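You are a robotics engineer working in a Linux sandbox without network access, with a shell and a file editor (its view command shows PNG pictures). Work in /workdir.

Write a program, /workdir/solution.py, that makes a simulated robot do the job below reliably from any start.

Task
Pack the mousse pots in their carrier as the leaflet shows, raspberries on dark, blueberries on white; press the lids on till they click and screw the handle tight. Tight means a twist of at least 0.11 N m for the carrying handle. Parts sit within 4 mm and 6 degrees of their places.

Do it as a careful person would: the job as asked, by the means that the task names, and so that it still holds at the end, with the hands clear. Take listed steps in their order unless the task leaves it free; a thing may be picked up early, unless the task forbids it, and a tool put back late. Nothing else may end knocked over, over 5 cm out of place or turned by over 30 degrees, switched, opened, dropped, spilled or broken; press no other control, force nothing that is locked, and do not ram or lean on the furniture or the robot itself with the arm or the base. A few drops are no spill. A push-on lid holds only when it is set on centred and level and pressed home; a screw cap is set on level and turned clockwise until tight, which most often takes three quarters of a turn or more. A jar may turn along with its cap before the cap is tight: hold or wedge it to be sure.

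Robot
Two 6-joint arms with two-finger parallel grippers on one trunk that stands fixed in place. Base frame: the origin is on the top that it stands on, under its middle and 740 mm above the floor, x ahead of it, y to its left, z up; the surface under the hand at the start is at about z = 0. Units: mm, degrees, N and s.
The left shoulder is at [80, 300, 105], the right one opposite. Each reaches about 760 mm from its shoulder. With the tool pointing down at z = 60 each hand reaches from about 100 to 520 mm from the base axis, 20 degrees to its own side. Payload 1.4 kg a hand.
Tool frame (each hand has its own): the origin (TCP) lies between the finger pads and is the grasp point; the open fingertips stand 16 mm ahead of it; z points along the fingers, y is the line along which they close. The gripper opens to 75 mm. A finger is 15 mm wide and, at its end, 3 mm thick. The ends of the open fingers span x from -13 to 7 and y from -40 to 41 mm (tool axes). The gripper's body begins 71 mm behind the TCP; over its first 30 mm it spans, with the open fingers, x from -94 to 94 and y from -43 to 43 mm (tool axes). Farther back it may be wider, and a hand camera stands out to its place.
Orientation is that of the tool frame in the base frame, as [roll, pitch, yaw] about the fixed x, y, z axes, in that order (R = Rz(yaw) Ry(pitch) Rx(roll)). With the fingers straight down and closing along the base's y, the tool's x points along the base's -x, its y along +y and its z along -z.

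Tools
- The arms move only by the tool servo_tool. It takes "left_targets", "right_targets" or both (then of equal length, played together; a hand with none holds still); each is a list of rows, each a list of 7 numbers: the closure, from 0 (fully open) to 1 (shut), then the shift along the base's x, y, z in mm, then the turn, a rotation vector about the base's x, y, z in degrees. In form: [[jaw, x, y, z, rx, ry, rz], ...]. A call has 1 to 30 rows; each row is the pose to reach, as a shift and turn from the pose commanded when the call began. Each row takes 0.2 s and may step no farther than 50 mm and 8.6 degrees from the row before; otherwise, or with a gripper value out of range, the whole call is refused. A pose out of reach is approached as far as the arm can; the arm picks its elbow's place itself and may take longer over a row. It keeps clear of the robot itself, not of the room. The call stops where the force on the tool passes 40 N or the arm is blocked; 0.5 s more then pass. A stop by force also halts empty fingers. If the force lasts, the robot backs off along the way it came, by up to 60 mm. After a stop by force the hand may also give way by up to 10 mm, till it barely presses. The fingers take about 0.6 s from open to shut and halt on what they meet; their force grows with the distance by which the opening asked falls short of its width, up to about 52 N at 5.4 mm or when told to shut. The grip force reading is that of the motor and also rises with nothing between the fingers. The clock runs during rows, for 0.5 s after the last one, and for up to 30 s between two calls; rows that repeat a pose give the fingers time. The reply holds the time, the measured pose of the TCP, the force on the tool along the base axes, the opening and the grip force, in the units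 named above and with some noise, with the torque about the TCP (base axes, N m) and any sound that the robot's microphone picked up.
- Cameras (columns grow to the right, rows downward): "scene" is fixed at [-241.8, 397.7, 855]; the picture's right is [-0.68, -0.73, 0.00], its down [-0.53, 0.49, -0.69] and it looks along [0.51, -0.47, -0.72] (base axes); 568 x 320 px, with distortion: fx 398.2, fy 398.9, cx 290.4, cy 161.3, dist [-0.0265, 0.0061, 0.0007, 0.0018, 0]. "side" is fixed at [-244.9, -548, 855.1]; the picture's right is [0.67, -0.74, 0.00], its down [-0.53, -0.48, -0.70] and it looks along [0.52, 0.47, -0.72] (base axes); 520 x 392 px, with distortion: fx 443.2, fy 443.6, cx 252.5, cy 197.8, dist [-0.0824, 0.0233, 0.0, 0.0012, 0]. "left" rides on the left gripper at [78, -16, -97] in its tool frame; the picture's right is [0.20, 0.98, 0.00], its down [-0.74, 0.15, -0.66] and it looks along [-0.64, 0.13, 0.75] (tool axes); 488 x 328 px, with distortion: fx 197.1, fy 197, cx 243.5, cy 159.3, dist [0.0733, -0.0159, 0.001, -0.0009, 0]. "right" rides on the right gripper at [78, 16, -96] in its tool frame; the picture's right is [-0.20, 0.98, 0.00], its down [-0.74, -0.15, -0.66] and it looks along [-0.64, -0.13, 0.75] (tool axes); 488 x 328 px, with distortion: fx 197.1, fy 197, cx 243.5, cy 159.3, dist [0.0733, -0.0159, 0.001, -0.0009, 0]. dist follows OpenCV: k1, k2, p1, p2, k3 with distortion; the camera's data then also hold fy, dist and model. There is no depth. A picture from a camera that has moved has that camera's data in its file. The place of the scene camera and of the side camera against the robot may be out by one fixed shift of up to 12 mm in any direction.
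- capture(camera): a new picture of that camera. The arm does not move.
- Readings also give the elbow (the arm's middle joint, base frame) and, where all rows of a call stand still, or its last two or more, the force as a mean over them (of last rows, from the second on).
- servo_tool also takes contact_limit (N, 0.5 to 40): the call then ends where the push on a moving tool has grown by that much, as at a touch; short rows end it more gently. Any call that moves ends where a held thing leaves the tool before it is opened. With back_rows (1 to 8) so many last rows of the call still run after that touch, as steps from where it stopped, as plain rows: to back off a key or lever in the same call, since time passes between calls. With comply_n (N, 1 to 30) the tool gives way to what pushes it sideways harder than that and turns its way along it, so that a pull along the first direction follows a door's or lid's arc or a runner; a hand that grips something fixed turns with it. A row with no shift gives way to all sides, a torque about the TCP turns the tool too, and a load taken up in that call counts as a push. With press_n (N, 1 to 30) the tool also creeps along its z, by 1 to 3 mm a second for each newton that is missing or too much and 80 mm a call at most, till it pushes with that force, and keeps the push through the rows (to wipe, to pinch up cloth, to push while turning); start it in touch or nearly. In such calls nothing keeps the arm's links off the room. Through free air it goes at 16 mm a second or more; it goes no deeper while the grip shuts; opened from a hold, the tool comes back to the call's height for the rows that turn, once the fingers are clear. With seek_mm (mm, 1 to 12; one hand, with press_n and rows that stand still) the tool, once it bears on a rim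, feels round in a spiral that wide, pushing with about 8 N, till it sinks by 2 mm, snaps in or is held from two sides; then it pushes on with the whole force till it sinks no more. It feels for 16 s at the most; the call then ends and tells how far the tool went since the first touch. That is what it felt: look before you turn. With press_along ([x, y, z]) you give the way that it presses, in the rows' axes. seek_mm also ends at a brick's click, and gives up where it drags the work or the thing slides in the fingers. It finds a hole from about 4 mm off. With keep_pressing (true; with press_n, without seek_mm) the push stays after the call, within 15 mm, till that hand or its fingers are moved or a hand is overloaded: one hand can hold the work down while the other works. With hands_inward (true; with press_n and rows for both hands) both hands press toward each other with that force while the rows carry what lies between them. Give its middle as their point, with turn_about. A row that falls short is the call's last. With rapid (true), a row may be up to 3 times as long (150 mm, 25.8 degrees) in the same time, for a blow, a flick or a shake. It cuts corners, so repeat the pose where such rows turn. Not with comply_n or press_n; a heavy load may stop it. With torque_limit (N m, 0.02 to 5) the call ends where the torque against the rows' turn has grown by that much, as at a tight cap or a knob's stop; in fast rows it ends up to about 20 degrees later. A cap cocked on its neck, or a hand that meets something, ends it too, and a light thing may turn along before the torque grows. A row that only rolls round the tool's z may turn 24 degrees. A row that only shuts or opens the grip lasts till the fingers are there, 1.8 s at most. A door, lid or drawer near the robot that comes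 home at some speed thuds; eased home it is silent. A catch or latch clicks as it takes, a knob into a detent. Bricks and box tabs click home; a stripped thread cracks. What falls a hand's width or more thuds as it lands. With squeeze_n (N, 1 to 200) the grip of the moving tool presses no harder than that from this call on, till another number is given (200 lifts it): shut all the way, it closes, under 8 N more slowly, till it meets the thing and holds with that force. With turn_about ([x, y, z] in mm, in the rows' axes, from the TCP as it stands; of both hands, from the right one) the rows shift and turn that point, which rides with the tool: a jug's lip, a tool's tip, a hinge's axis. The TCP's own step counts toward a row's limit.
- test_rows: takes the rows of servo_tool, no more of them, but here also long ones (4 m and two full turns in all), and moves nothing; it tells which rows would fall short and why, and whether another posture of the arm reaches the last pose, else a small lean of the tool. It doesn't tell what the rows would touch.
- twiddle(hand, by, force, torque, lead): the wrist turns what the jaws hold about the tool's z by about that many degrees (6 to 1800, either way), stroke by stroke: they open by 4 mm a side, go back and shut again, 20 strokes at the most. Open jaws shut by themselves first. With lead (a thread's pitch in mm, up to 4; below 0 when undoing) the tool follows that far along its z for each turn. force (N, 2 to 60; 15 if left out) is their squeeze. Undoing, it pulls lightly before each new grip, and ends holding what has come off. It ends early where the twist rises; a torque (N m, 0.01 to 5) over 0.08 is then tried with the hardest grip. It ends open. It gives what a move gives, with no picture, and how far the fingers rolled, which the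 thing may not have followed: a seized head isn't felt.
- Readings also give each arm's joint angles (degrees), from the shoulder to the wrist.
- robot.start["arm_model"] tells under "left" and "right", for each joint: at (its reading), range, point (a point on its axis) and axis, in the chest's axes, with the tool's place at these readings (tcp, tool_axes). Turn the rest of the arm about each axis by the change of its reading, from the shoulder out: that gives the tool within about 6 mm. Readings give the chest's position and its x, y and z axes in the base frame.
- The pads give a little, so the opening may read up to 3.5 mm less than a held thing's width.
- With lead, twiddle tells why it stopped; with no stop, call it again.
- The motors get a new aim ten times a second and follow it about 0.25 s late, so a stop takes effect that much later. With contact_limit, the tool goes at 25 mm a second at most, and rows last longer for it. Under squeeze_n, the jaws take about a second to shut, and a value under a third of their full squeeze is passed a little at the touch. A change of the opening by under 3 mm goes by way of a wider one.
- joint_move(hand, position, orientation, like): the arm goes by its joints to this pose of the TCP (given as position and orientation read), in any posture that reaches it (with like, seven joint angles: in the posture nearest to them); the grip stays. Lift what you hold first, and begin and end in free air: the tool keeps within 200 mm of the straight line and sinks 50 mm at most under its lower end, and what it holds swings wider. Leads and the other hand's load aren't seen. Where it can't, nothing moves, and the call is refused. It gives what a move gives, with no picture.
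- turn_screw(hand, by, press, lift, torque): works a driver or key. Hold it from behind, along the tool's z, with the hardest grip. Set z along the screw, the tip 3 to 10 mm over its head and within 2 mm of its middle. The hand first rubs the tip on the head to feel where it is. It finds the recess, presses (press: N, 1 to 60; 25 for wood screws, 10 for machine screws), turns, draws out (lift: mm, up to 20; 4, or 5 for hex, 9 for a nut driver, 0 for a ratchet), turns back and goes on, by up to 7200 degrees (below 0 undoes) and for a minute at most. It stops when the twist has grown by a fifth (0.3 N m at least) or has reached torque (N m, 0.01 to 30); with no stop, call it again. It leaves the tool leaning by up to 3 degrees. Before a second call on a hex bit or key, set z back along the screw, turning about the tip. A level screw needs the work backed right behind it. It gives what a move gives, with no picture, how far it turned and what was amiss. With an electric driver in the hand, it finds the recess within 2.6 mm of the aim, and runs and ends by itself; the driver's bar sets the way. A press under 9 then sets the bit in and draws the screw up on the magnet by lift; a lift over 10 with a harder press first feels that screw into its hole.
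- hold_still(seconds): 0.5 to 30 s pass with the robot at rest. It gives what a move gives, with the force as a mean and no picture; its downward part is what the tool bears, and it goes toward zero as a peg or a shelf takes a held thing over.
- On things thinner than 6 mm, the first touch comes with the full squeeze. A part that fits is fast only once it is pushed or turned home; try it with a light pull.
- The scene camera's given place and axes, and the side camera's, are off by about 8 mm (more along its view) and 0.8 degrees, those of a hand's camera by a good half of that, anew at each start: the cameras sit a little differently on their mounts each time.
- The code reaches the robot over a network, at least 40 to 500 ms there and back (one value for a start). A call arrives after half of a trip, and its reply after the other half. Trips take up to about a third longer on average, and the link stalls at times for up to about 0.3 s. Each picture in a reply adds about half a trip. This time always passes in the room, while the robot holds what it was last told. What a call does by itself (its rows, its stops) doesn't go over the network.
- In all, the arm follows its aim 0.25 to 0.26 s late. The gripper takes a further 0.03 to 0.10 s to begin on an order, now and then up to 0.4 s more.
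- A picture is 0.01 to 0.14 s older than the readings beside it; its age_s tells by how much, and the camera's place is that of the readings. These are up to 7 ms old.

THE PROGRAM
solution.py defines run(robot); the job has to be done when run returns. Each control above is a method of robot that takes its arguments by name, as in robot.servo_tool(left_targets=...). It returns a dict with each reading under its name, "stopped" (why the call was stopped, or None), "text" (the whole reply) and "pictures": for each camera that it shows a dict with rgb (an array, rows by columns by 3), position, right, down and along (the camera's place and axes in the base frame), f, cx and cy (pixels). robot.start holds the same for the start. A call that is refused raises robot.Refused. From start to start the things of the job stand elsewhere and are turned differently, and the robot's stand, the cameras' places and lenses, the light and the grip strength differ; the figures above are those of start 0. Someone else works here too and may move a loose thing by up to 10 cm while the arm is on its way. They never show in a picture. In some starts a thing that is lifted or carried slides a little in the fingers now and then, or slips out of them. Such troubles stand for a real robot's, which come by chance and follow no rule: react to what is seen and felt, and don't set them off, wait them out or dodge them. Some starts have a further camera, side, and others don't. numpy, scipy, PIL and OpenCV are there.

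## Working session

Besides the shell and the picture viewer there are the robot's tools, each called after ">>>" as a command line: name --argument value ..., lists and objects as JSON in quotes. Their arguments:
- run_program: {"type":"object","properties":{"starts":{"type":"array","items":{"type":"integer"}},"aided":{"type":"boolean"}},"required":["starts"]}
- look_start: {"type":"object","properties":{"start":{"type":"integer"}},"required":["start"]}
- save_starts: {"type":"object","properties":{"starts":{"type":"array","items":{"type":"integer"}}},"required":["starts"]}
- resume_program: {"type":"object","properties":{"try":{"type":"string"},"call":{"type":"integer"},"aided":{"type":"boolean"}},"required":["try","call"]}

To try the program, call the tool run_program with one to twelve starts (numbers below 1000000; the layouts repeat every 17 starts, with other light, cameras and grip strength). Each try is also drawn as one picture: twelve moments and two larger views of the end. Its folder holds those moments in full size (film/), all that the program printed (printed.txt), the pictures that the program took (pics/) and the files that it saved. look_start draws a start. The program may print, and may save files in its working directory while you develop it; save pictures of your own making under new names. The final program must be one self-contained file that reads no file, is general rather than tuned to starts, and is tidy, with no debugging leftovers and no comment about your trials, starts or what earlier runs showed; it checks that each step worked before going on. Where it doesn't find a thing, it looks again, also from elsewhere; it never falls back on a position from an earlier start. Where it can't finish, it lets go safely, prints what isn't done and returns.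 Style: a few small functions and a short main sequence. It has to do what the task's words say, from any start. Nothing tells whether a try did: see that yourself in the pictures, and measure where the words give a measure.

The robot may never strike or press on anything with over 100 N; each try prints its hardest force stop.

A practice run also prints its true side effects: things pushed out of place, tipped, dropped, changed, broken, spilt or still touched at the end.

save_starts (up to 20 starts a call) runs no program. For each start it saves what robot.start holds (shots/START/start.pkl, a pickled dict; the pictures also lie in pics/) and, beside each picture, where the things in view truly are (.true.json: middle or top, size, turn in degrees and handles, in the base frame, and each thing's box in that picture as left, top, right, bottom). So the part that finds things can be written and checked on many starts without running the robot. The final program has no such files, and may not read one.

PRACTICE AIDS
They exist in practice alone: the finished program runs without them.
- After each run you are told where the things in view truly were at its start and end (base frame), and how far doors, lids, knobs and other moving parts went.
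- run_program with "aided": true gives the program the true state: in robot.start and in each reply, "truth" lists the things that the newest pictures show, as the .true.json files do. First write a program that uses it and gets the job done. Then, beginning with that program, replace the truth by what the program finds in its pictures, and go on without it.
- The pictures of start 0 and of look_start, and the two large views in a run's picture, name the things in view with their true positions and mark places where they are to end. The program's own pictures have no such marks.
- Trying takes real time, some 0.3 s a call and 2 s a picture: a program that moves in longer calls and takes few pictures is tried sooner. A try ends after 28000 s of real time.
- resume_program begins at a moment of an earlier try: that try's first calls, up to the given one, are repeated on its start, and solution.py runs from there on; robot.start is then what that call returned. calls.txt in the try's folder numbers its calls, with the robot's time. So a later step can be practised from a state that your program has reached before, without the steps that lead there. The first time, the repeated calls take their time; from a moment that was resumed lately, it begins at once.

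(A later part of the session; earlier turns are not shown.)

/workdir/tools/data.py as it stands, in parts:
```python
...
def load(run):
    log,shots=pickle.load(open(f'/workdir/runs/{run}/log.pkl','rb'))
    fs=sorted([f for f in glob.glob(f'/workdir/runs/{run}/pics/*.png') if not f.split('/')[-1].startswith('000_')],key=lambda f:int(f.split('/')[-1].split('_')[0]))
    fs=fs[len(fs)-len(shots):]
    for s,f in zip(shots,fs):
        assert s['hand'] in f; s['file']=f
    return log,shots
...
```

```bash
cd /workdir && ls -R src tools | head -50 && wc -l src/* tools/*.py
```

```text
src:
e1.py
e2.py
kin.py
mv.py
vis.py

tools:
c1.py
c2.py
c3.py
c4.py
cal.py
data.py
f1.py
lst.py
lst2.py
mont.py
plot.py
s1.py
   34 src/e1.py
   44 src/e2.py
   30 src/kin.py
   41 src/mv.py
  102 src/vis.py
   23 tools/c1.py
   22 tools/c2.py
   43 tools/c3.py
   37 tools/c4.py
   27 tools/cal.py
   19 tools/data.py
   47 tools/f1.py
    6 tools/lst.py
   10 tools/lst2.py
   12 tools/mont.py
   23 tools/plot.py
   18 tools/s1.py
  538 total
```

```bash
cd /workdir && cat src/kin.py src/mv.py src/e2.py
```

```text
import numpy as np, cv2, time, pickle
from scipy.spatial.transform import Rotation as Rot
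SIDE={'left':1,'right':-1}
LIM=np.array([[-148,148],[-88,118],[2,175],[-88,88],[-88,88],[-118,118]],float)
def rot(axis,deg):
    a=np.array({'x':(1,0,0),'y':(0,1,0),'z':(0,0,1)}[axis] if isinstance(axis,str) else axis,float)
    return Rot.from_rotvec(a/np.linalg.norm(a)*np.radians(deg)).as_matrix()
DOWN=np.diag([-1.,1,-1])
def ik(hand,p,R):
    w=np.array(p,float)-166.4*R[:,2]-44*R[:,0]-[60,300*SIDE[hand],105]
    q1=np.arctan2(w[1],w[0]); A=rot('z',-np.degrees(q1))@R
    z=A[:,2]; q5=np.arcsin(np.clip(z[1],-1,1)); s=np.arctan2(z[0],z[2])%(2*np.pi)
    B=rot('y',np.degrees(s))@rot('x',-np.degrees(q5)); C=B.T@A; q6=np.arctan2(C[1,0],C[0,0])
    r=np.hypot(w[0],w[1])-20-74*np.sin(s); h=w[2]-74*np.cos(s)
    c=(r*r+h*h-264**2-252.2**2)/(2*264*252.2)
    if abs(c)>1: return None
    e=np.arccos(c); q2=np.arctan2(r,h)-np.arctan2(252.2*np.sin(e),264+252.2*c)
    q3=e+np.radians(13.77)
    return np.degrees([q1,q2,q3,s-q2-q3,q5,q6])
def margin(hand,p,R):
    q=ik(hand,p,R)
    return -99 if q is None else min((q-LIM[:,0]).min(),(LIM[:,1]-q).min())
def pose(r,h): return np.array(r[h+'_position'],float),Rot.from_euler('xyz',r[h+'_orientation'],degrees=True).as_matrix()
def toolR(yaw,lean=0): return rot('z',yaw)@rot('y',-lean)@DOWN
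def fk(hand,q):
    A=rot('z',q[0]); a=np.radians([q[1],q[1]+q[2]-13.77,q[1]+q[2]+q[3]]); L=np.array([264,252.2,74])
    R=A@rot('y',q[1]+q[2]+q[3])@rot('x',-q[4])@rot('z',q[5])
    return np.array([60,300*SIDE[hand],105])+A@[20+L@np.sin(a),0,L@np.cos(a)]+R@[44,0,166.4],R
def bearing(hand,p): return np.degrees(np.arctan2(p[1]-300*SIDE[hand],p[0]-60))
def polar(hand,r,a,z): return np.array([60+r*np.cos(np.radians(a)),300*SIDE[hand]+r*np.sin(np.radians(a)),z])
class Bot:
    def __init__(s,robot):
        s.r=robot; s.last=robot.start; s.jaw={'left':0.,'right':0.}; s.log=[]; s.shots=[]
        s.cmd={h:pose(s.last,h) for h in SIDE}
    def call(s,name,**k):
        r=getattr(s.r,name)(**k)
        if 'left_position' in r: s.last=r
        s.log.append((name,k,{a:b for a,b in r.items() if a not in('pictures','truth')},dict(s.cmd))); return r
    def shot(s,h,tag=''):
        r=s.r.capture(camera=h); p=r['pictures'][h]
        s.shots.append(dict(hand=h,tag=tag,cam={a:b for a,b in p.items() if a!='rgb'},truth=r.get('truth'),read={a:b for a,b in s.last.items() if a not in('pictures','truth','text')},cmd=s.cmd.get(h)))
        return r
    def path(s,h,poses,jaw=None,hold=0,quiet=True,**k):
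        if jaw is not None: s.jaw[h]=jaw
        poses=poses+poses[-1:]*hold
        for i in range(0,len(poses),30):
            p0,R0=s.cmd[h]; part=poses[i:i+30]
            rows=[[float(x) for x in(s.jaw[h],*(p-p0),*Rot.from_matrix(R@R0.T).as_rotvec(degrees=True))] for p,R in part]
            p,R=s.cmd[h]=part[-1]
            r=s.call('servo_tool',**{h+'_targets':rows},**k); pm,Rm=pose(r,h)
            if not quiet or r['stopped']: print(h,np.round(p),'err',(pm-p).round(1),Rot.from_matrix(Rm@R.T).as_rotvec(degrees=True).round(1),'F',r[h+'_ft_force'],'T',r[h+'_torque'],'w',r[h+'_grip_width'],r['stopped'],'t',r['time_s'])
            if r['stopped']: s.cmd[h]=(pm,Rm); break
        return r
    def go(s,h,p,R,v=30,w=7,**k):
        p0,R0=s.cmd[h]; d=np.array(p,float)-p0; rv=Rot.from_matrix(R@R0.T).as_rotvec(degrees=True)
        n=int(max(1,np.ceil(max(np.linalg.norm(d)/v,np.linalg.norm(rv)/w))))
        return s.path(h,[(p0+d*i/n,Rot.from_rotvec(rv*i/n,degrees=True).as_matrix()@R0) for i in range(1,n+1)],**k)
    def jgo(s,h,p,R,**k):
        q0=ik(h,*s.cmd[h]); q1=ik(h,p,R)
        for n in range(1,99):
            P=[fk(h,q0+(q1-q0)*i/n) for i in range(n+1)]
            if all(np.linalg.norm(a[0]-b[0])<45 and Rot.from_matrix(a[1]@b[1].T).magnitude()<np.radians(8) for a,b in zip(P,P[1:])): break
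        return s.path(h,P[1:],**k)
    def high(s,h,p,R,z=185):
        p=np.array([p[0],p[1],max(p[2],z)]); a=bearing(h,p)
        for l in range(0,70,3):
            R2=rot('z',a)@rot('y',-l)@rot('z',-a)@R
            if margin(h,p,R2)>2: return p,R2
    def travel(s,h,p,R,**k):
        s.go(h,*s.high(h,*s.cmd[h])); s.jgo(h,*s.high(h,p,R)); return s.go(h,p,R,**k)
    def save(s): pickle.dump((s.log,s.shots),open('log.pkl','wb'))
def safe(h,p,R,T):
    if margin(h,p,R)<3: return False
    pts=np.array([[x,y,z] for x,y,z in[(0,40,16),(0,-40,16),(0,0,0),(78,16,-97),(78,-16,-97),(-20,60,-30),(-20,-60,-30)]+[(x,y,-71) for x in(0,-44,-87) for y in(-94,-47,0,47,94)]+[(-110,0,-170),(-110,0,-240)]])@R.T+p
    for t in T:
        c=t['centre']
        if 'leaflet' in t['name']:
            if any((abs(pts[:,1]-c[1])<240)&(pts[:,0]>c[0]-96-25+pts[:,2]*0.6)): return False
        elif 'board' not in t['name']:
            if any((np.hypot(*(pts[:,:2]-c[:2]).T)<t['size'][0]*0.7+35)&(pts[:,2]<t['foot_top_z'][1]+14)): return False
    return pts[:,1].max()<740 and pts[:,0].max()<700
def run(robot):
    b=Bot(robot); T=robot.start['truth']; rng=np.random.default_rng(int(robot.start['pictures']['scene']['rgb'].sum())%99999)
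    home={h:(polar(h,230,0,230),toolR(0,20)) for h in SIDE}
    for h in SIDE:
        b.go(h,*b.high(h,*b.cmd[h])); b.jgo(h,*home[h])
    for h in SIDE:
        sg=SIDE[h]
        b.jgo(h,polar(h,300,0,330),toolR(0,60),hold=1); b.shot(h,'f0')
        for j in(.5,.9): b.go(h,*b.cmd[h],jaw=j,hold=2); b.shot(h,'f')
        b.jaw[h]=0
        for r,a,z,l in[(190,50,185,8),(190,0,185,8),(190,-55,185,8),(340,-45,215,15),(340,-10,215,15),(340,25,215,15)]:
            b.jgo(h,polar(h,r,a*sg,z),toolR(a*sg,l),hold=1); b.shot(h,'survey')
        for t in sorted(T,key=lambda t:bearing(h,t['centre'])):
            c=np.array(t['centre']); n=t['name']
            if 'board' in n or 'leaflet' in n: continue
            if 'carrier' not in n and c[1]*sg<0: continue
            for k in range(20 if 'carrier' in n else 3 if t['tilt']>10 else 1):
                for tr in range(300):
                    a=bearing(h,c)+rng.uniform(-80,80); l=rng.uniform(0,30)
                    R=toolR(a,l); p=c+[0,0,t['foot_top_z'][1]-c[2]+38]
                    if 'carrier' in n:
                        R=R@rot('x',rng.uniform(-15,15)); p=c+[0,0,rng.uniform(60,150)]+rot('z',a)@[rng.uniform(-90,30),rng.uniform(-40,40),0]
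                    elif 'handle' in n: p=c+[0,0,75]-rot('z',a)@[75,0,0]
                    else: p=p-rot('z',a)@[rng.uniform(0,40),0,0]
                    if safe(h,p,R,T) and b.high(h,p,R):
                        b.travel(h,p,R,hold=1); b.shot(h,(n,tuple(c))); break
        b.go(h,*b.high(h,*b.cmd[h])); b.jgo(h,*home[h])
    b.shot('scene')
    h='left'; p=polar(h,380,-20,190); R=toolR(-20,20); b.jgo(h,p,R); b.log.append(('mark',))
    for ax in range(3):
        for d in [1]*5+[-1]*10+[1]*5:
            p=p+np.eye(3)[ax]*d*1.5; b.go(h,p,R)
        b.call('hold_still',seconds=3)
    b.save()
```

```bash
cd /workdir && cat src/vis.py tools/data.py tools/c1.py tools/cal.py
```

```text
def T4(R=np.eye(3),p=(0,0,0)):
    T=np.eye(4); T[:3,:3]=R; T[:3,3]=p; return T
inv=np.linalg.inv
def expm(v): return T4(Rot.from_rotvec(v[3:],degrees=True).as_matrix(),v[:3])
def logm(T): return np.r_[T[:3,3],Rot.from_matrix(T[:3,:3]).as_rotvec(degrees=True)]
def apply(T,X): return np.asarray(X,float)@T[:3,:3].T+T[:3,3]
def lathe(prof,c=(0,0),n=48):
    a=np.arange(n)*2*np.pi/n
    return np.vstack([np.c_[c[0]+r*np.cos(a),c[1]+r*np.sin(a),np.full(n,z)] for r,z in prof])
GAM=1.0
class View:
    def __init__(s,cam,rgb):
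        s.cam=cam; s.rgb=rgb
        s.T=T4(Rot.from_matrix(np.array([cam['right'],cam['down'],cam['along']]).T).as_matrix(),cam['position'])
        s.f=cv2.GaussianBlur((rgb.astype('f4')/255)**GAM,(0,0),0.7)
        s.free=np.ones(rgb.shape[:2],np.uint8)
    def pix(s,Y):
        c=s.cam; k1,k2,p1,p2,_=c['dist']; z=np.maximum(Y[...,2],5); x=Y[...,0]/z; y=Y[...,1]/z
        r=np.minimum(x*x+y*y,3); k=1+k1*r+k2*r*r
        return np.stack([(x*k+2*p1*x*y+p2*(r+2*x*x))*c['f']+c['cx'],(y*k+p1*(r+2*y*y)+2*p2*x*y)*c['fy']+c['cy']],-1)
def outline(Y,step=2.5):
    """points on hull of camera-frame point set Y; returns 3D pts & tangents"""
    x=Y[:,:2]/np.maximum(Y[:,2:],5)*197
    i=cv2.convexHull(x.astype('f4'),returnPoints=False)[:,0]; i=np.r_[i,i[0]]
    L=np.linalg.norm(np.diff(x[i],axis=0),axis=1); S=np.r_[0,np.cumsum(np.minimum(L,600))]
    t=np.arange(step/2,S[-1],step); k=np.searchsorted(S,t)-1; a=((t-S[k])/(S[k+1]-S[k]))[:,None]
    D=Y[i[k+1]]-Y[i[k]]
    return Y[i[k]]+a*D,D/np.linalg.norm(D,axis=1,keepdims=True)
def samples(v,parts,T):
    P=[];D=[];W=[];I=[]
    for j,(X,w) in enumerate(parts):
        p,d=outline(apply(T,X)); P+=[p];D+=[d];W+=[np.tile(w,(len(p),1))];I+=[np.full(len(p),j)]
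    P,D,W,I=map(np.concatenate,(P,D,W,I))
    u=v.pix(P); t=v.pix(P+.1*D)-u; n=np.c_[t[:,1],-t[:,0]]; n/=np.linalg.norm(n,axis=1,keepdims=True)+1e-12
    h,w=v.free.shape; ok=(u>3).all(1)&(u<[w-4,h-4]).all(1)&(P[:,2]>20)
    ok[ok]=v.free[u[ok,1].round().astype(int),u[ok,0].round().astype(int)]>0
    return P[ok],u[ok],n[ok],W[ok],I[ok]
def profile(v,u,n,reach):
    s=np.arange(-reach-1,reach+1.01,.5); t=np.c_[-n[:,1],n[:,0]]; F=0
    for a in(-1,0,1):
        g=((u+a*t)[:,None]+s[:,None]*n[:,None]).astype('f4'); F=F+cv2.remap(v.f,g,None,cv2.INTER_LINEAR,borderMode=cv2.BORDER_REPLICATE)/3
    return s[2:-2],F
def edges(v,u,n,W,reach):
    s,F=profile(v,u,n,reach)
    G=((F[:,:-4]-F[:,4:])/(F.mean(1,keepdims=True)+.02**GAM)*W[:,None]).sum(-1)/GAM
    pk=(G[:,1:-1]>=G[:,:-2])&(G[:,1:-1]>=G[:,2:])
    k=(np.where(pk,G[:,1:-1],-1)*np.exp(-.5*(s[1:-1]/reach)**2)).argmax(1)+1; i=np.arange(len(u))
    a,b,c=G[i,k-1],G[i,k],G[i,k+1]
    return s[k]+.25*np.clip((a-c)/(a-2*b+c-1e-9),-1,1),np.where(pk[i,k-1],np.maximum(b,0),0)
def fit(v,parts,T,sig,reaches=(12,8,5,3,2,2)):
    """T object in camera; sig prior sd in object frame"""
    T0=T; Pr=np.diag(1/np.array(sig,float)**2)
    for reach in reaches:
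        P,u,n,W,I=samples(v,parts,T)
        if len(P)<10: return T,Pr*0,0,0
        d,g=edges(v,u,n,W,reach)
        X=apply(inv(T),P)
        J=np.stack([((v.pix(apply(T@expm(e*.01),X))-u)*n).sum(1)*100 for e in np.eye(6)],1)
        x=np.zeros(6); e0=logm(inv(T0)@T)
        for c in np.geomspace(reach,max(.5,reach/5),5):
            w=np.minimum(g/.12,1)**2/(1+((d-J@x)/c)**2)**2
            H=J.T@(J*w[:,None]); x=np.linalg.solve(H+Pr,J.T@(w*d)-Pr@e0)
        T=T@expm(x)
    return T,H,w.mean(),len(w)
def draw(v,parts,T,im,col=(0,255,0),k=1):
    P,u,n,W,I=samples(v,parts,T)
    for p in u: im[int((p[1]+.5)*k),int((p[0]+.5)*k)]=col
DK=np.array([-1,-1,-1])/3
GOLD=np.array([.5,.5,-1])
def carrier(a=49,r=25.8,h=88,t=24):
    return [(np.array([(x,y,z) for x in(-h,h) for y in(-h,h) for z in(0,-t)],float),DK)]+[(lathe([(r,0)],(x,y)),DK) for x in(-a,a) for y in(-a,a)]+[(lathe([(4,0),(4,12)]),np.array([.5,.5,-.3]))]
def shift(v,parts,T,reach):
    """coarse search: turn the camera so the outline meets the most edges"""
    P,u,n,W,I=samples(v,parts,T)
    if len(P)<10: return T
    L=cv2.GaussianBlur(np.log(v.f+.02),(0,0),1.5); gy,gx=np.gradient(L,axis=(0,1))
    o=np.mgrid[-reach:reach+1:2,-reach:reach+1:2].reshape(2,-1).T
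    Ts=[expm(np.r_[0,0,0,np.degrees(a/197),0]) for a in o]
    g=np.stack([v.pix(apply(t,P)) for t in Ts]).astype('f4')
    G=sum((cv2.remap(d,g,None,cv2.INTER_LINEAR)*W).sum(-1)*n[:,k] for k,d in enumerate((gx,gy)))
    return Ts[np.clip(-G,-.01,.06).sum(1).argmax()]@T
FX=np.array([[5.4,0.1,12.3],[6.4,2.5,13.1],[6.5,7.6,-15.1],[6.5,22.4,-50.6],[6.6,21.5,-65.2],[-6.3,0,11.8],[-39.5,1.1,-28.5]])+[0,0,1.6]
def fingers(w): return [((FX[i]+[0,w/2,0])*[1,s,1],DK) for s in(1,-1) for i in([0,1,2,5,6],[2,3,4,6])]
def hide(v,parts,T,pad=4):
    for X,_ in parts:
        c=v.pix(outline(apply(T,X))[0]).round().astype('i4'); cv2.fillPoly(v.free,[c],0); cv2.polylines(v.free,[c],True,0,2*pad)
def jac(h,q):
    T=T4(*fk(h,q)[::-1]); return np.stack([logm(inv(T)@T4(*fk(h,q+e*.01)[::-1]))*100 for e in np.eye(6)],1)
def adj(G): return np.stack([logm(G@expm(e*.01)@inv(G))*100 for e in np.eye(6)],1)
def raw(h,T):
    q=ik(h,T[:3,3],T[:3,:3]); J=jac(h,q); s=np.sin(np.radians([q[1],q[1]+q[2]-13.77,q[1]+q[2]+q[3]]))
    return np.c_[J*[.3,.3,.3,2.5,2.5,2.5],J[:,1]*(s[0]+.5*s[1]+.15*s[2])*.55,J[:,3]*s[2]*.4]
def ebasis(h,T):
    B=raw(h,T); Tr=T4(DOWN,[397,296*SIDE[h],115]); B[:3]-=T[:3,:3].T@DOWN@raw(h,Tr)[:3]
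    return np.c_[B,np.diag([.5,.5,.7,.28,.28,.28]),adj(inv(T4(p=-Tr[:3,3])@T))*[1,1.3,1,.2,.6,.3]]
GLASS=np.array([-1.5,0,1.5])
def model(k):
    if 'mousse pot' in k: return [(lathe([(24,0),(25,1),(26.5,47),(26.5,49),(25,58)]),GLASS),(lathe([(21.5,52)]),np.array([.7,-1,-.4]) if 'dark' in k else np.array([1,1,-1.])),(lathe([(22,4),(22,52)]),np.array([.3,-.8,-.3]) if 'dark' in k else np.array([1,1,-1.]))]
    if 'lid' in k: return [(lathe([(27,0),(27,8)]),GOLD),(lathe([(25.5,8),(25.5,18),(23,27),(18,32)]),GLASS)]
    if 'handle' in k: return [(lathe([(12,0),(12,14)]),GOLD),(lathe([(5,14),(5,90)]),GOLD),(lathe([(12,90),(18,95),(18,109),(12,114)]),np.array([.3,-.8,-.3]))]
    if 'rasp' in k: return [(lathe([(8,0),(11,5),(11,10),(8,17),(3,20)]),np.array([.7,-1,0]))]
    if 'blue' in k: return [(lathe([(5,0),(9,3),(10.5,8),(9,13),(4,17)]),np.array([-.7,-.3,.6]))]
import pickle,glob,json,cv2,numpy as np
np.set_printoptions(suppress=True,linewidth=170)
def load(run):
    log,shots=pickle.load(open(f'/workdir/runs/{run}/log.pkl','rb'))
    fs=sorted([f for f in glob.glob(f'/workdir/runs/{run}/pics/*.png') if not f.split('/')[-1].startswith('000_')],key=lambda f:int(f.split('/')[-1].split('_')[0]))
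    fs=fs[len(fs)-len(shots):]
    for s,f in zip(shots,fs):
        assert s['hand'] in f; s['file']=f
    return log,shots
def img(s): return cv2.imread(s['file'])[...,::-1].copy()
def grid(ims,cols,out):
    h=max(i.shape[0] for i in ims);w=max(i.shape[1] for i in ims)
    M=np.zeros(((len(ims)+cols-1)//cols*h,cols*w,3),np.uint8)
    for k,i in enumerate(ims): M[k//cols*h:k//cols*h+i.shape[0],k%cols*w:k%cols*w+i.shape[1]]=i
    cv2.imwrite(out,M[...,::-1])
def proj0(c,X):
    Y=(np.array(X,float)-c['position'])@np.array([c['right'],c['down'],c['along']]).T
    x=Y[...,:2]/Y[...,2:]; r=(x*x).sum(-1,keepdims=True)
    return x*(1+c['dist'][0]*r+c['dist'][1]*r*r)*[c['f'],c['fy']]+[c['cx'],c['cy']],Y[...,2]
import sys; sys.path[:0]=['tools','src']
from data import *
exec(open('src/kin.py').read()+open('src/vis.py').read())
def fmask(S,h):
    m=np.percentile([img(s).max(2) for s in S if s['hand']==h and s['tag']!='f'],85,axis=0)<85
    return 1-cv2.dilate(cv2.morphologyEx(m.astype('u1'),cv2.MORPH_CLOSE,np.ones((9,9))),np.ones((9,9)))
if __name__=='__main__':
  ims=[]
  for run in('004_start6','004_start11'):
    log,S=load(run); M={h:fmask(S,h) for h in SIDE}
    for s in S:
        if isinstance(s['tag'],tuple) and 'carrier' in s['tag'][0]:
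            t=s['truth'][0]; C=T4(rot('z',t['yaw']),np.array(t['centre'])+[0,0,18])
            v=View(s['cam'],img(s)); v.free=M[s['hand']]
            T,H,q,n=fit(v,carrier()[:1],inv(v.T)@C,[15,15,15,3,3,3],(22,14,8))
            T,H,q,n=fit(v,carrier(48,26.5),T,[15,15,15,3,3,3])
            P,u,nn,W,I=samples(v,carrier(48,26.5),T); d,g=edges(v,u,nn,W,3); X=apply(inv(T),P); c=np.sign(X)*[48,48,0]
            J=np.stack([((v.pix(apply(T@expm(e*.01),X))-u)*nn).sum(1)*100 for e in np.eye(6)]+[((v.pix(apply(T,X+D*(I>0)[:,None]*.01))-u)*nn).sum(1)*100 for D in(c/48,(X-c)/26.5)],1)
            w=(g>.1)*1.
            for _ in range(5): x=np.linalg.lstsq(J*w[:,None],d*w,rcond=None)[0]; w=(g>.1)/(1+((d-J@x)/.5)**2)
            E=C@inv(T); print(s['hand'],round(q,2),n,(E[:3,3]-v.T[:3,3]).round(1),logm(E@inv(v.T))[3:].round(1),(x[6:]+[48,26.5]).round(2))
            im=cv2.resize(v.rgb,None,fx=2,fy=2,interpolation=cv2.INTER_CUBIC); draw(v,carrier(48,26.5),T,im,k=2); ims.append(im[::-1,::-1][200:])
  grid(ims[::7],2,'v/a.png')
from c1 import *
RUNS=('004_start6','004_start11','005_start2','005_start9','005_start5','005_start8')
def mkview(s,M):
    h=s['hand']; v=View(s['cam'],img(s)); v.free[255:]=0; hide(v,fingers(s['read'][h+'_grip_width']),inv(M)); return v
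if __name__=='__main__':
  out={}
  for run in RUNS:
    log,S=load(run); S=[s for s in S if s['hand'] in SIDE]; t=S[0]['truth'][0]; C=T4(rot('z',t['yaw']),np.array(t['centre'])+[0,0,6])
    for h in SIDE:
        Sh=[s for s in S if s['hand']==h]
        for s in Sh: s['Tr']=T4(*pose(s['read'],h)[::-1])
        s=Sh[0]; v=View(s['cam'],img(s)); v.free[250:]=0
        M=inv(fit(v,fingers(75),shift(v,fingers(75),inv(v.T)@s['Tr'],20),[5,5,5,3,3,3])[0])
        A=np.eye(20); b=np.zeros(20); Z=[]
        for s in Sh:
            s['M']=M
            if isinstance(s['tag'],tuple) and 'carrier' in s['tag'][0]:
                v=mkview(s,M); T0=inv(s['Tr']@M)@C
                T,H,q,n=fit(v,carrier(),shift(v,carrier(),T0,22),[15,15,15,4,4,4])
                if q<.55: continue
                G=inv(C)@s['Tr']; Ad=np.stack([logm(G@expm(e*.01)@inv(G))*100 for e in np.eye(6)],1)
                W=inv(inv(Ad.T@H@Ad)+np.diag([.4,.4,.4,.1,.1,.1])**2); B=ebasis(h,s['Tr']); e=logm(inv(s['Tr'])@C@inv(T)@inv(M))
                A+=B.T@W@B; b+=B.T@W@e; Z.append((B,e))
        x=np.linalg.solve(A,b); print(run,h,len(Z),np.std([e-B@x for B,e in Z],0).round(2)) if 0 else 0
        for s in Sh: s['T']=s['Tr']@expm(ebasis(h,s['Tr'])@x)@M
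    out[run]=S
  pickle.dump(out,open('v/cal.pkl','wb'))
```

View /workdir/start0/pics/000_side.png

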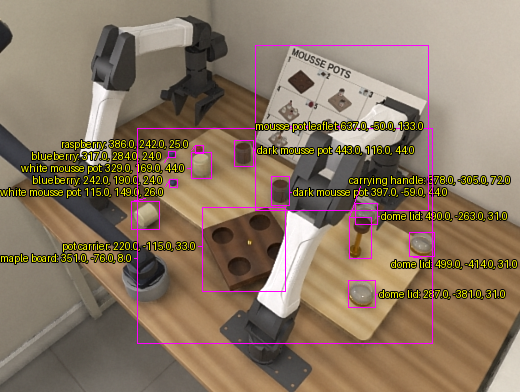

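```bash
cd /workdir && cat tools/lst2.py tools/s1.py tools/mont.py && python3 tools/lst2.py 4 12 && ls runs shots | head -50; ls runs/005_start2; cat runs/005_start2/calls.txt | head -5
```

```text
import json,sys,glob
for s in map(int,sys.argv[1:]):
    T={}
    for f in glob.glob(f'shots/{s}/pics/*.true.json'):
        for t in json.load(open(f))['things']: T[(t['name'],tuple(t['centre']))]=t
    o=[]
    for (n,c),t in sorted(T.items()):
        n={'pot carrier':'CAR','dark mousse pot':'D','white mousse pot':'W','raspberry':'r','blueberry':'b','dome lid':'L','carrying handle':'H','maple board':'B','mousse pot leaflet':'LF'}[n]
        o.append(f"{n}({c[0]:.0f},{c[1]:.0f},{c[2]:.0f}"+(f" y{t['yaw']:.0f}" if n in('CAR',) or t['tilt']>4 else '')+(f" T{t['tilt']}" if t['tilt']>0 else '')+")")
    print(s,len(T),' '.join(o))
from cal import *
D=pickle.load(open('v/cal.pkl','rb')); ims=[]
for name in('dark mousse pot','white mousse pot','dome lid','carrying handle'):
    C=[]
    for run,S in D.items():
        for s in S:
            if s['tag'] in('f','f0'): continue
            for t in s['truth']:
                if t['name']==name and t['tilt']==0:
                    Y=apply(inv(s['T']),t['centre']); u,_=proj0(s['cam'],t['centre']); e=s['T'][:3,3]-t['centre']; el=np.degrees(np.arcsin(e[2]/np.linalg.norm(e)))
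                    if Y[2]>60 and 170<u[0]<320 and 45<u[1]<(125 if 'handle' not in name else 200) and ('handle' not in name or 215<u[0]<275): C.append((Y[2]+el*3,s,t,el))
    for _,s,t,el in sorted(C,key=lambda c:c[0])[:4]:
        v=mkview(s,s['M']); c=np.array(t['centre']); c[2]=t['foot_top_z'][0]; T=inv(s['T'])@T4(p=c)
        T,H,q,n=fit(v,model(name),T,[2,2,1,.01,.01,.01],(4,3,2,2)); u=v.pix(apply(T,[0,0,t['size'][2]/2])); w=int(max(t['size'])*197/T[2,3]*.72); k=380/(2*w)
        o=u.round().astype(int)-w; im=cv2.warpAffine(((v.rgb/255.)**.75*255).astype('u1'),np.array([[k,0,(.5-o[0])*k-.5],[0,k,(.5-o[1])*k-.5]]),(380,380),flags=cv2.INTER_CUBIC)
        for p in samples(v,model(name),T)[1]: cv2.circle(im,tuple(((p-o+.5)*k).astype(int)),1,(0,255,0),-1)
        im=im[::-1,::-1].copy(); cv2.putText(im,f'{k*197/T[2,3]:.1f}px/mm el{el:.0f}',(2,12),0,.45,(255,255,0)); ims.append(im)
grid(ims,4,'v/a.png')
import sys,cv2,numpy as np
out,cols,scale=sys.argv[1],int(sys.argv[2]),float(sys.argv[3])
ims=[]
for f in sys.argv[4:]:
    im=cv2.imread(f); im=im[::-1,::-1] if f.endswith(("_left.png","_right.png")) else im; im=cv2.resize(im,None,fx=scale,fy=scale,interpolation=cv2.INTER_CUBIC if scale>1 else cv2.INTER_AREA)
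    cv2.putText(im,'/'.join(f.split('/')[-3:]).replace('pics/',''),(3,12),0,0.42,(0,255,255),1)
    ims.append(im)
h=max(i.shape[0] for i in ims);w=max(i.shape[1] for i in ims)
rows=(len(ims)+cols-1)//cols
M=np.zeros((rows*h,cols*w,3),np.uint8)
for k,i in enumerate(ims): M[k//cols*h:k//cols*h+i.shape[0],k%cols*w:k%cols*w+i.shape[1]]=i
cv2.imwrite(out,M)
4 16 b(197,164,24) b(494,210,24) H(475,-383,72) D(289,99,44) D(486,-212,44) L(195,-69,31) L(242,-408,31) L(267,-323,31) L(558,-337,16) B(353,-60,8) LF(633,-23,133) CAR(409,-57,33 y-101) r(263,19,25) r(273,-101,25) W(379,287,44) W(467,120,44)
12 16 b(202,328,9) b(455,287,24) H(508,-334,72) D(274,294,44) D(379,244,44) L(234,-204,31) L(250,-361,31) L(316,-229,31) L(455,-402,31) B(353,-60,8) LF(648,-53,133) CAR(333,-60,33 y-90) r(161,110,10) r(180,206,10) W(199,-16,44) W(494,14,44)
runs:
002_start11
003_start12
004_start11
004_start2
004_start6
004_start9
005_start2
005_start5
005_start8
005_start9

shots:
0
1
10
11
12
13
14
15
16
17
18
19
2
3
4
5
6
7
8
9
calls.txt
film
film.png
log.pkl
pics
printed.txt
solution.py
1 1.2 s servo_tool
2 2.4 s servo_tool
3 3.6 s servo_tool
4 4.7 s servo_tool
5 6.7 s servo_tool
```

```bash
cd /workdir && rm -f v/*.png && python3 tools/s1.py && python3 tools/lst2.py 0 1 2 3 5 6 7 8 9 10 11 13 14 15 16; python3 -c "
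import json;d=json.load(open('shots/4/pics/000_scene.true.json'));print(d.keys());[print(t) for t in d['things'][:5]]"
```

```text
0 16 b(242,190,24) b(317,284,24) H(378,-305,72 T1) D(397,-59,44) D(443,116,44) L(287,-381,31) L(483,-110,31) L(490,-263,31) L(499,-414,31) B(351,-76,8) LF(637,-50,133) CAR(220,-115,33 y-113) r(386,242,25) r(490,-177,25) W(115,149,26 y85 T88) W(329,169,44)
1 16 b(235,22,24) b(302,342,9) H(390,-350,72) D(220,299,44) D(431,106,44) L(198,-63,31) L(248,-354,31) L(380,-259,31) L(456,-202,31) B(353,-65,8) LF(631,-115,133) CAR(364,-29,33 y93) r(156,6,10) r(327,149,25) W(401,333,35 y-94 T22) W(495,216,44)
2 16 b(279,345,9 y45 T180) b(317,258,24) H(453,-223,72) D(141,164,26 y104 T88) D(317,129,44) L(203,-73,31) L(239,-396,31) L(346,-428,31) L(487,-105,31) B(358,-70,8) LF(642,-60,133) CAR(235,-225,33 y171) r(215,31,25) r(494,-26,25) W(169,257,35 y38 T22) W(436,299,44)
3 15 b(325,273,24) b(405,276,24) H(170,-83,57) D(159,200,29) D(474,50,44) L(172,18,24 y67 T20) L(317,-251,31) L(470,-310,31) L(480,-151,31) B(353,40,8) LF(636,20,133) CAR(315,29,33 y175) r(449,165,25) W(316,371,44) W(500,357,44)
5 16 b(154,511,9) b(452,582,24) H(490,59,72) D(391,363,44) D(474,367,44) L(179,-18,26 y58 T27) L(373,-58,31) L(481,240,31) L(556,-39,16) B(353,240,8) LF(633,241,133) CAR(229,226,33 y-99) r(274,532,25) r(355,292,25) W(196,677,26 y-168 T88) W(201,401,44)
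6 16 b(178,150,10 y67 T111) b(297,263,24) H(505,-15,72) D(167,37,29) D(311,439,35 y-8 T21) L(175,-203,25 y79 T22) L(281,-309,31) L(395,-281,31) L(494,-221,31) B(353,40,8) LF(652,35,133) CAR(333,40,33 y-90) r(452,246,25) r(470,180,25) W(206,252,44) W(304,335,44)
7 15 b(303,37,24) b(480,272,24) H(334,-337,72) D(221,349,29) D(342,110,44) L(373,-424,31) L(428,-52,31) L(479,-150,31) L(541,-330,24 y-72 T20) B(354,-75,8) LF(640,-60,133) CAR(268,-106,33 y101) r(347,210,25) W(226,35,44) W(329,289,44)
8 16 b(203,8,24) b(353,297,10 y6 T112) H(510,-371,72) D(164,-87,29) D(392,200,44) L(180,-225,25 y-7 T23) L(251,-335,31) L(266,-234,31) L(480,-245,31) B(350,-91,8) LF(652,-130,133) CAR(330,-92,33 y-87) r(332,-242,25) r(341,104,25) W(219,241,44) W(559,209,26 y92 T88)
9 16 b(166,357,9 y54 T180) b(265,423,10 y-169 T72) H(479,-276,72) D(290,337,44) D(336,189,44) L(238,-130,31) L(407,-319,31) L(471,-122,31) L(482,28,31) B(353,40,8) LF(636,52,133) CAR(306,5,33 y-180) r(177,111,10) r(182,305,10) W(130,192,26 y-87 T88) W(372,393,44)
10 16 b(338,191,24) b(447,242,24) H(501,-128,72) D(134,56,26 y-97 T88) D(346,306,29) L(289,-219,31) L(379,-435,31) L(405,-345,31) L(463,-431,31) B(353,-90,8) LF(640,-110,133) CAR(333,-89,33 y-92) r(209,-128,25) r(398,97,25) W(266,271,44) W(462,47,44)
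11 16 b(264,335,9) b(361,29,24) H(335,-365,31 y-152 T87) D(353,129,44) D(392,-41,44) L(259,-405,31) L(379,-260,31) L(473,-216,31) L(492,-125,31) B(353,-60,8) LF(640,-60,133) CAR(214,-72,33 y153) r(146,120,10 y-90 T90) r(500,140,25) W(385,304,44) W(444,49,44)
13 16 b(202,-180,24) b(341,116,24) H(291,-469,72) D(227,302,29) D(305,298,29) L(179,-386,26 y75 T25) L(245,-282,31) L(354,-293,31) L(459,-383,31) B(353,-110,8) LF(629,-94,133) CAR(395,-89,33 y-166) r(211,-75,25) r(226,66,25) W(166,229,29) W(383,231,44)
14 16 b(274,157,24) b(521,180,10 y5 T72) H(186,-214,72) D(201,236,44) D(488,118,44) L(263,-234,31) L(391,-327,31) L(460,-73,31) L(478,-166,31) B(342,-77,8) LF(650,-76,133) CAR(276,-62,33 y173) r(323,208,25) r(410,194,25) W(121,97,26 y92 T88) W(336,272,44)
15 16 b(370,190,24) b(529,279,9) H(165,-120,57) D(158,315,29) D(214,440,35 y72 T20) L(196,60,31) L(349,-181,31) L(415,-304,31) L(502,-268,31) B(353,39,8) LF(630,34,133) CAR(333,39,33 y-90) r(313,443,10) r(498,144,25) W(168,228,29) W(385,395,44)
16 16 b(306,139,24) b(317,303,24) H(452,-361,72) D(417,304,44) D(512,217,44) L(218,-203,31) L(327,-243,31) L(459,-204,31) L(472,-118,31) B(353,-60,8) LF(648,-58,133) CAR(333,-60,33 y-90) r(246,305,25) r(501,-45,25) W(130,48,26 y90 T88) W(421,113,44)
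dict_keys(['time_s', 'things'])
{'name': 'pot carrier', 'centre': [409.0, -57.0, 33.0], 'size': [176.0, 176.0, 36.0], 'yaw': -101.0, 'tilt': 0, 'foot_top_z': [15.0, 51.0], 'box': [206, 160, 281, 233]}
{'name': 'dark mousse pot', 'centre': [486.0, -212.0, 44.0], 'size': [53.0, 53.0, 58.0], 'yaw': -176.0, 'tilt': 0, 'foot_top_z': [15.0, 73.0], 'box': [185, 157, 206, 180]}
{'name': 'raspberry', 'centre': [263.0, 19.0, 25.0], 'size': [22.0, 22.0, 20.0], 'yaw': 86.0, 'tilt': 0, 'foot_top_z': [15.0, 36.0], 'box': [293, 185, 300, 192]}
{'name': 'white mousse pot', 'centre': [467.0, 120.0, 44.0], 'size': [53.0, 53.0, 58.0], 'yaw': 113.0, 'tilt': 0, 'foot_top_z': [15.0, 73.0], 'box': [247, 239, 268, 264]}
{'name': 'blueberry', 'centre': [494.0, 210.0, 24.0], 'size': [21.0, 21.0, 17.0], 'yaw': -177.0, 'tilt': 0, 'foot_top_z': [15.0, 32.0], 'box': [265, 284, 271, 290]}
```

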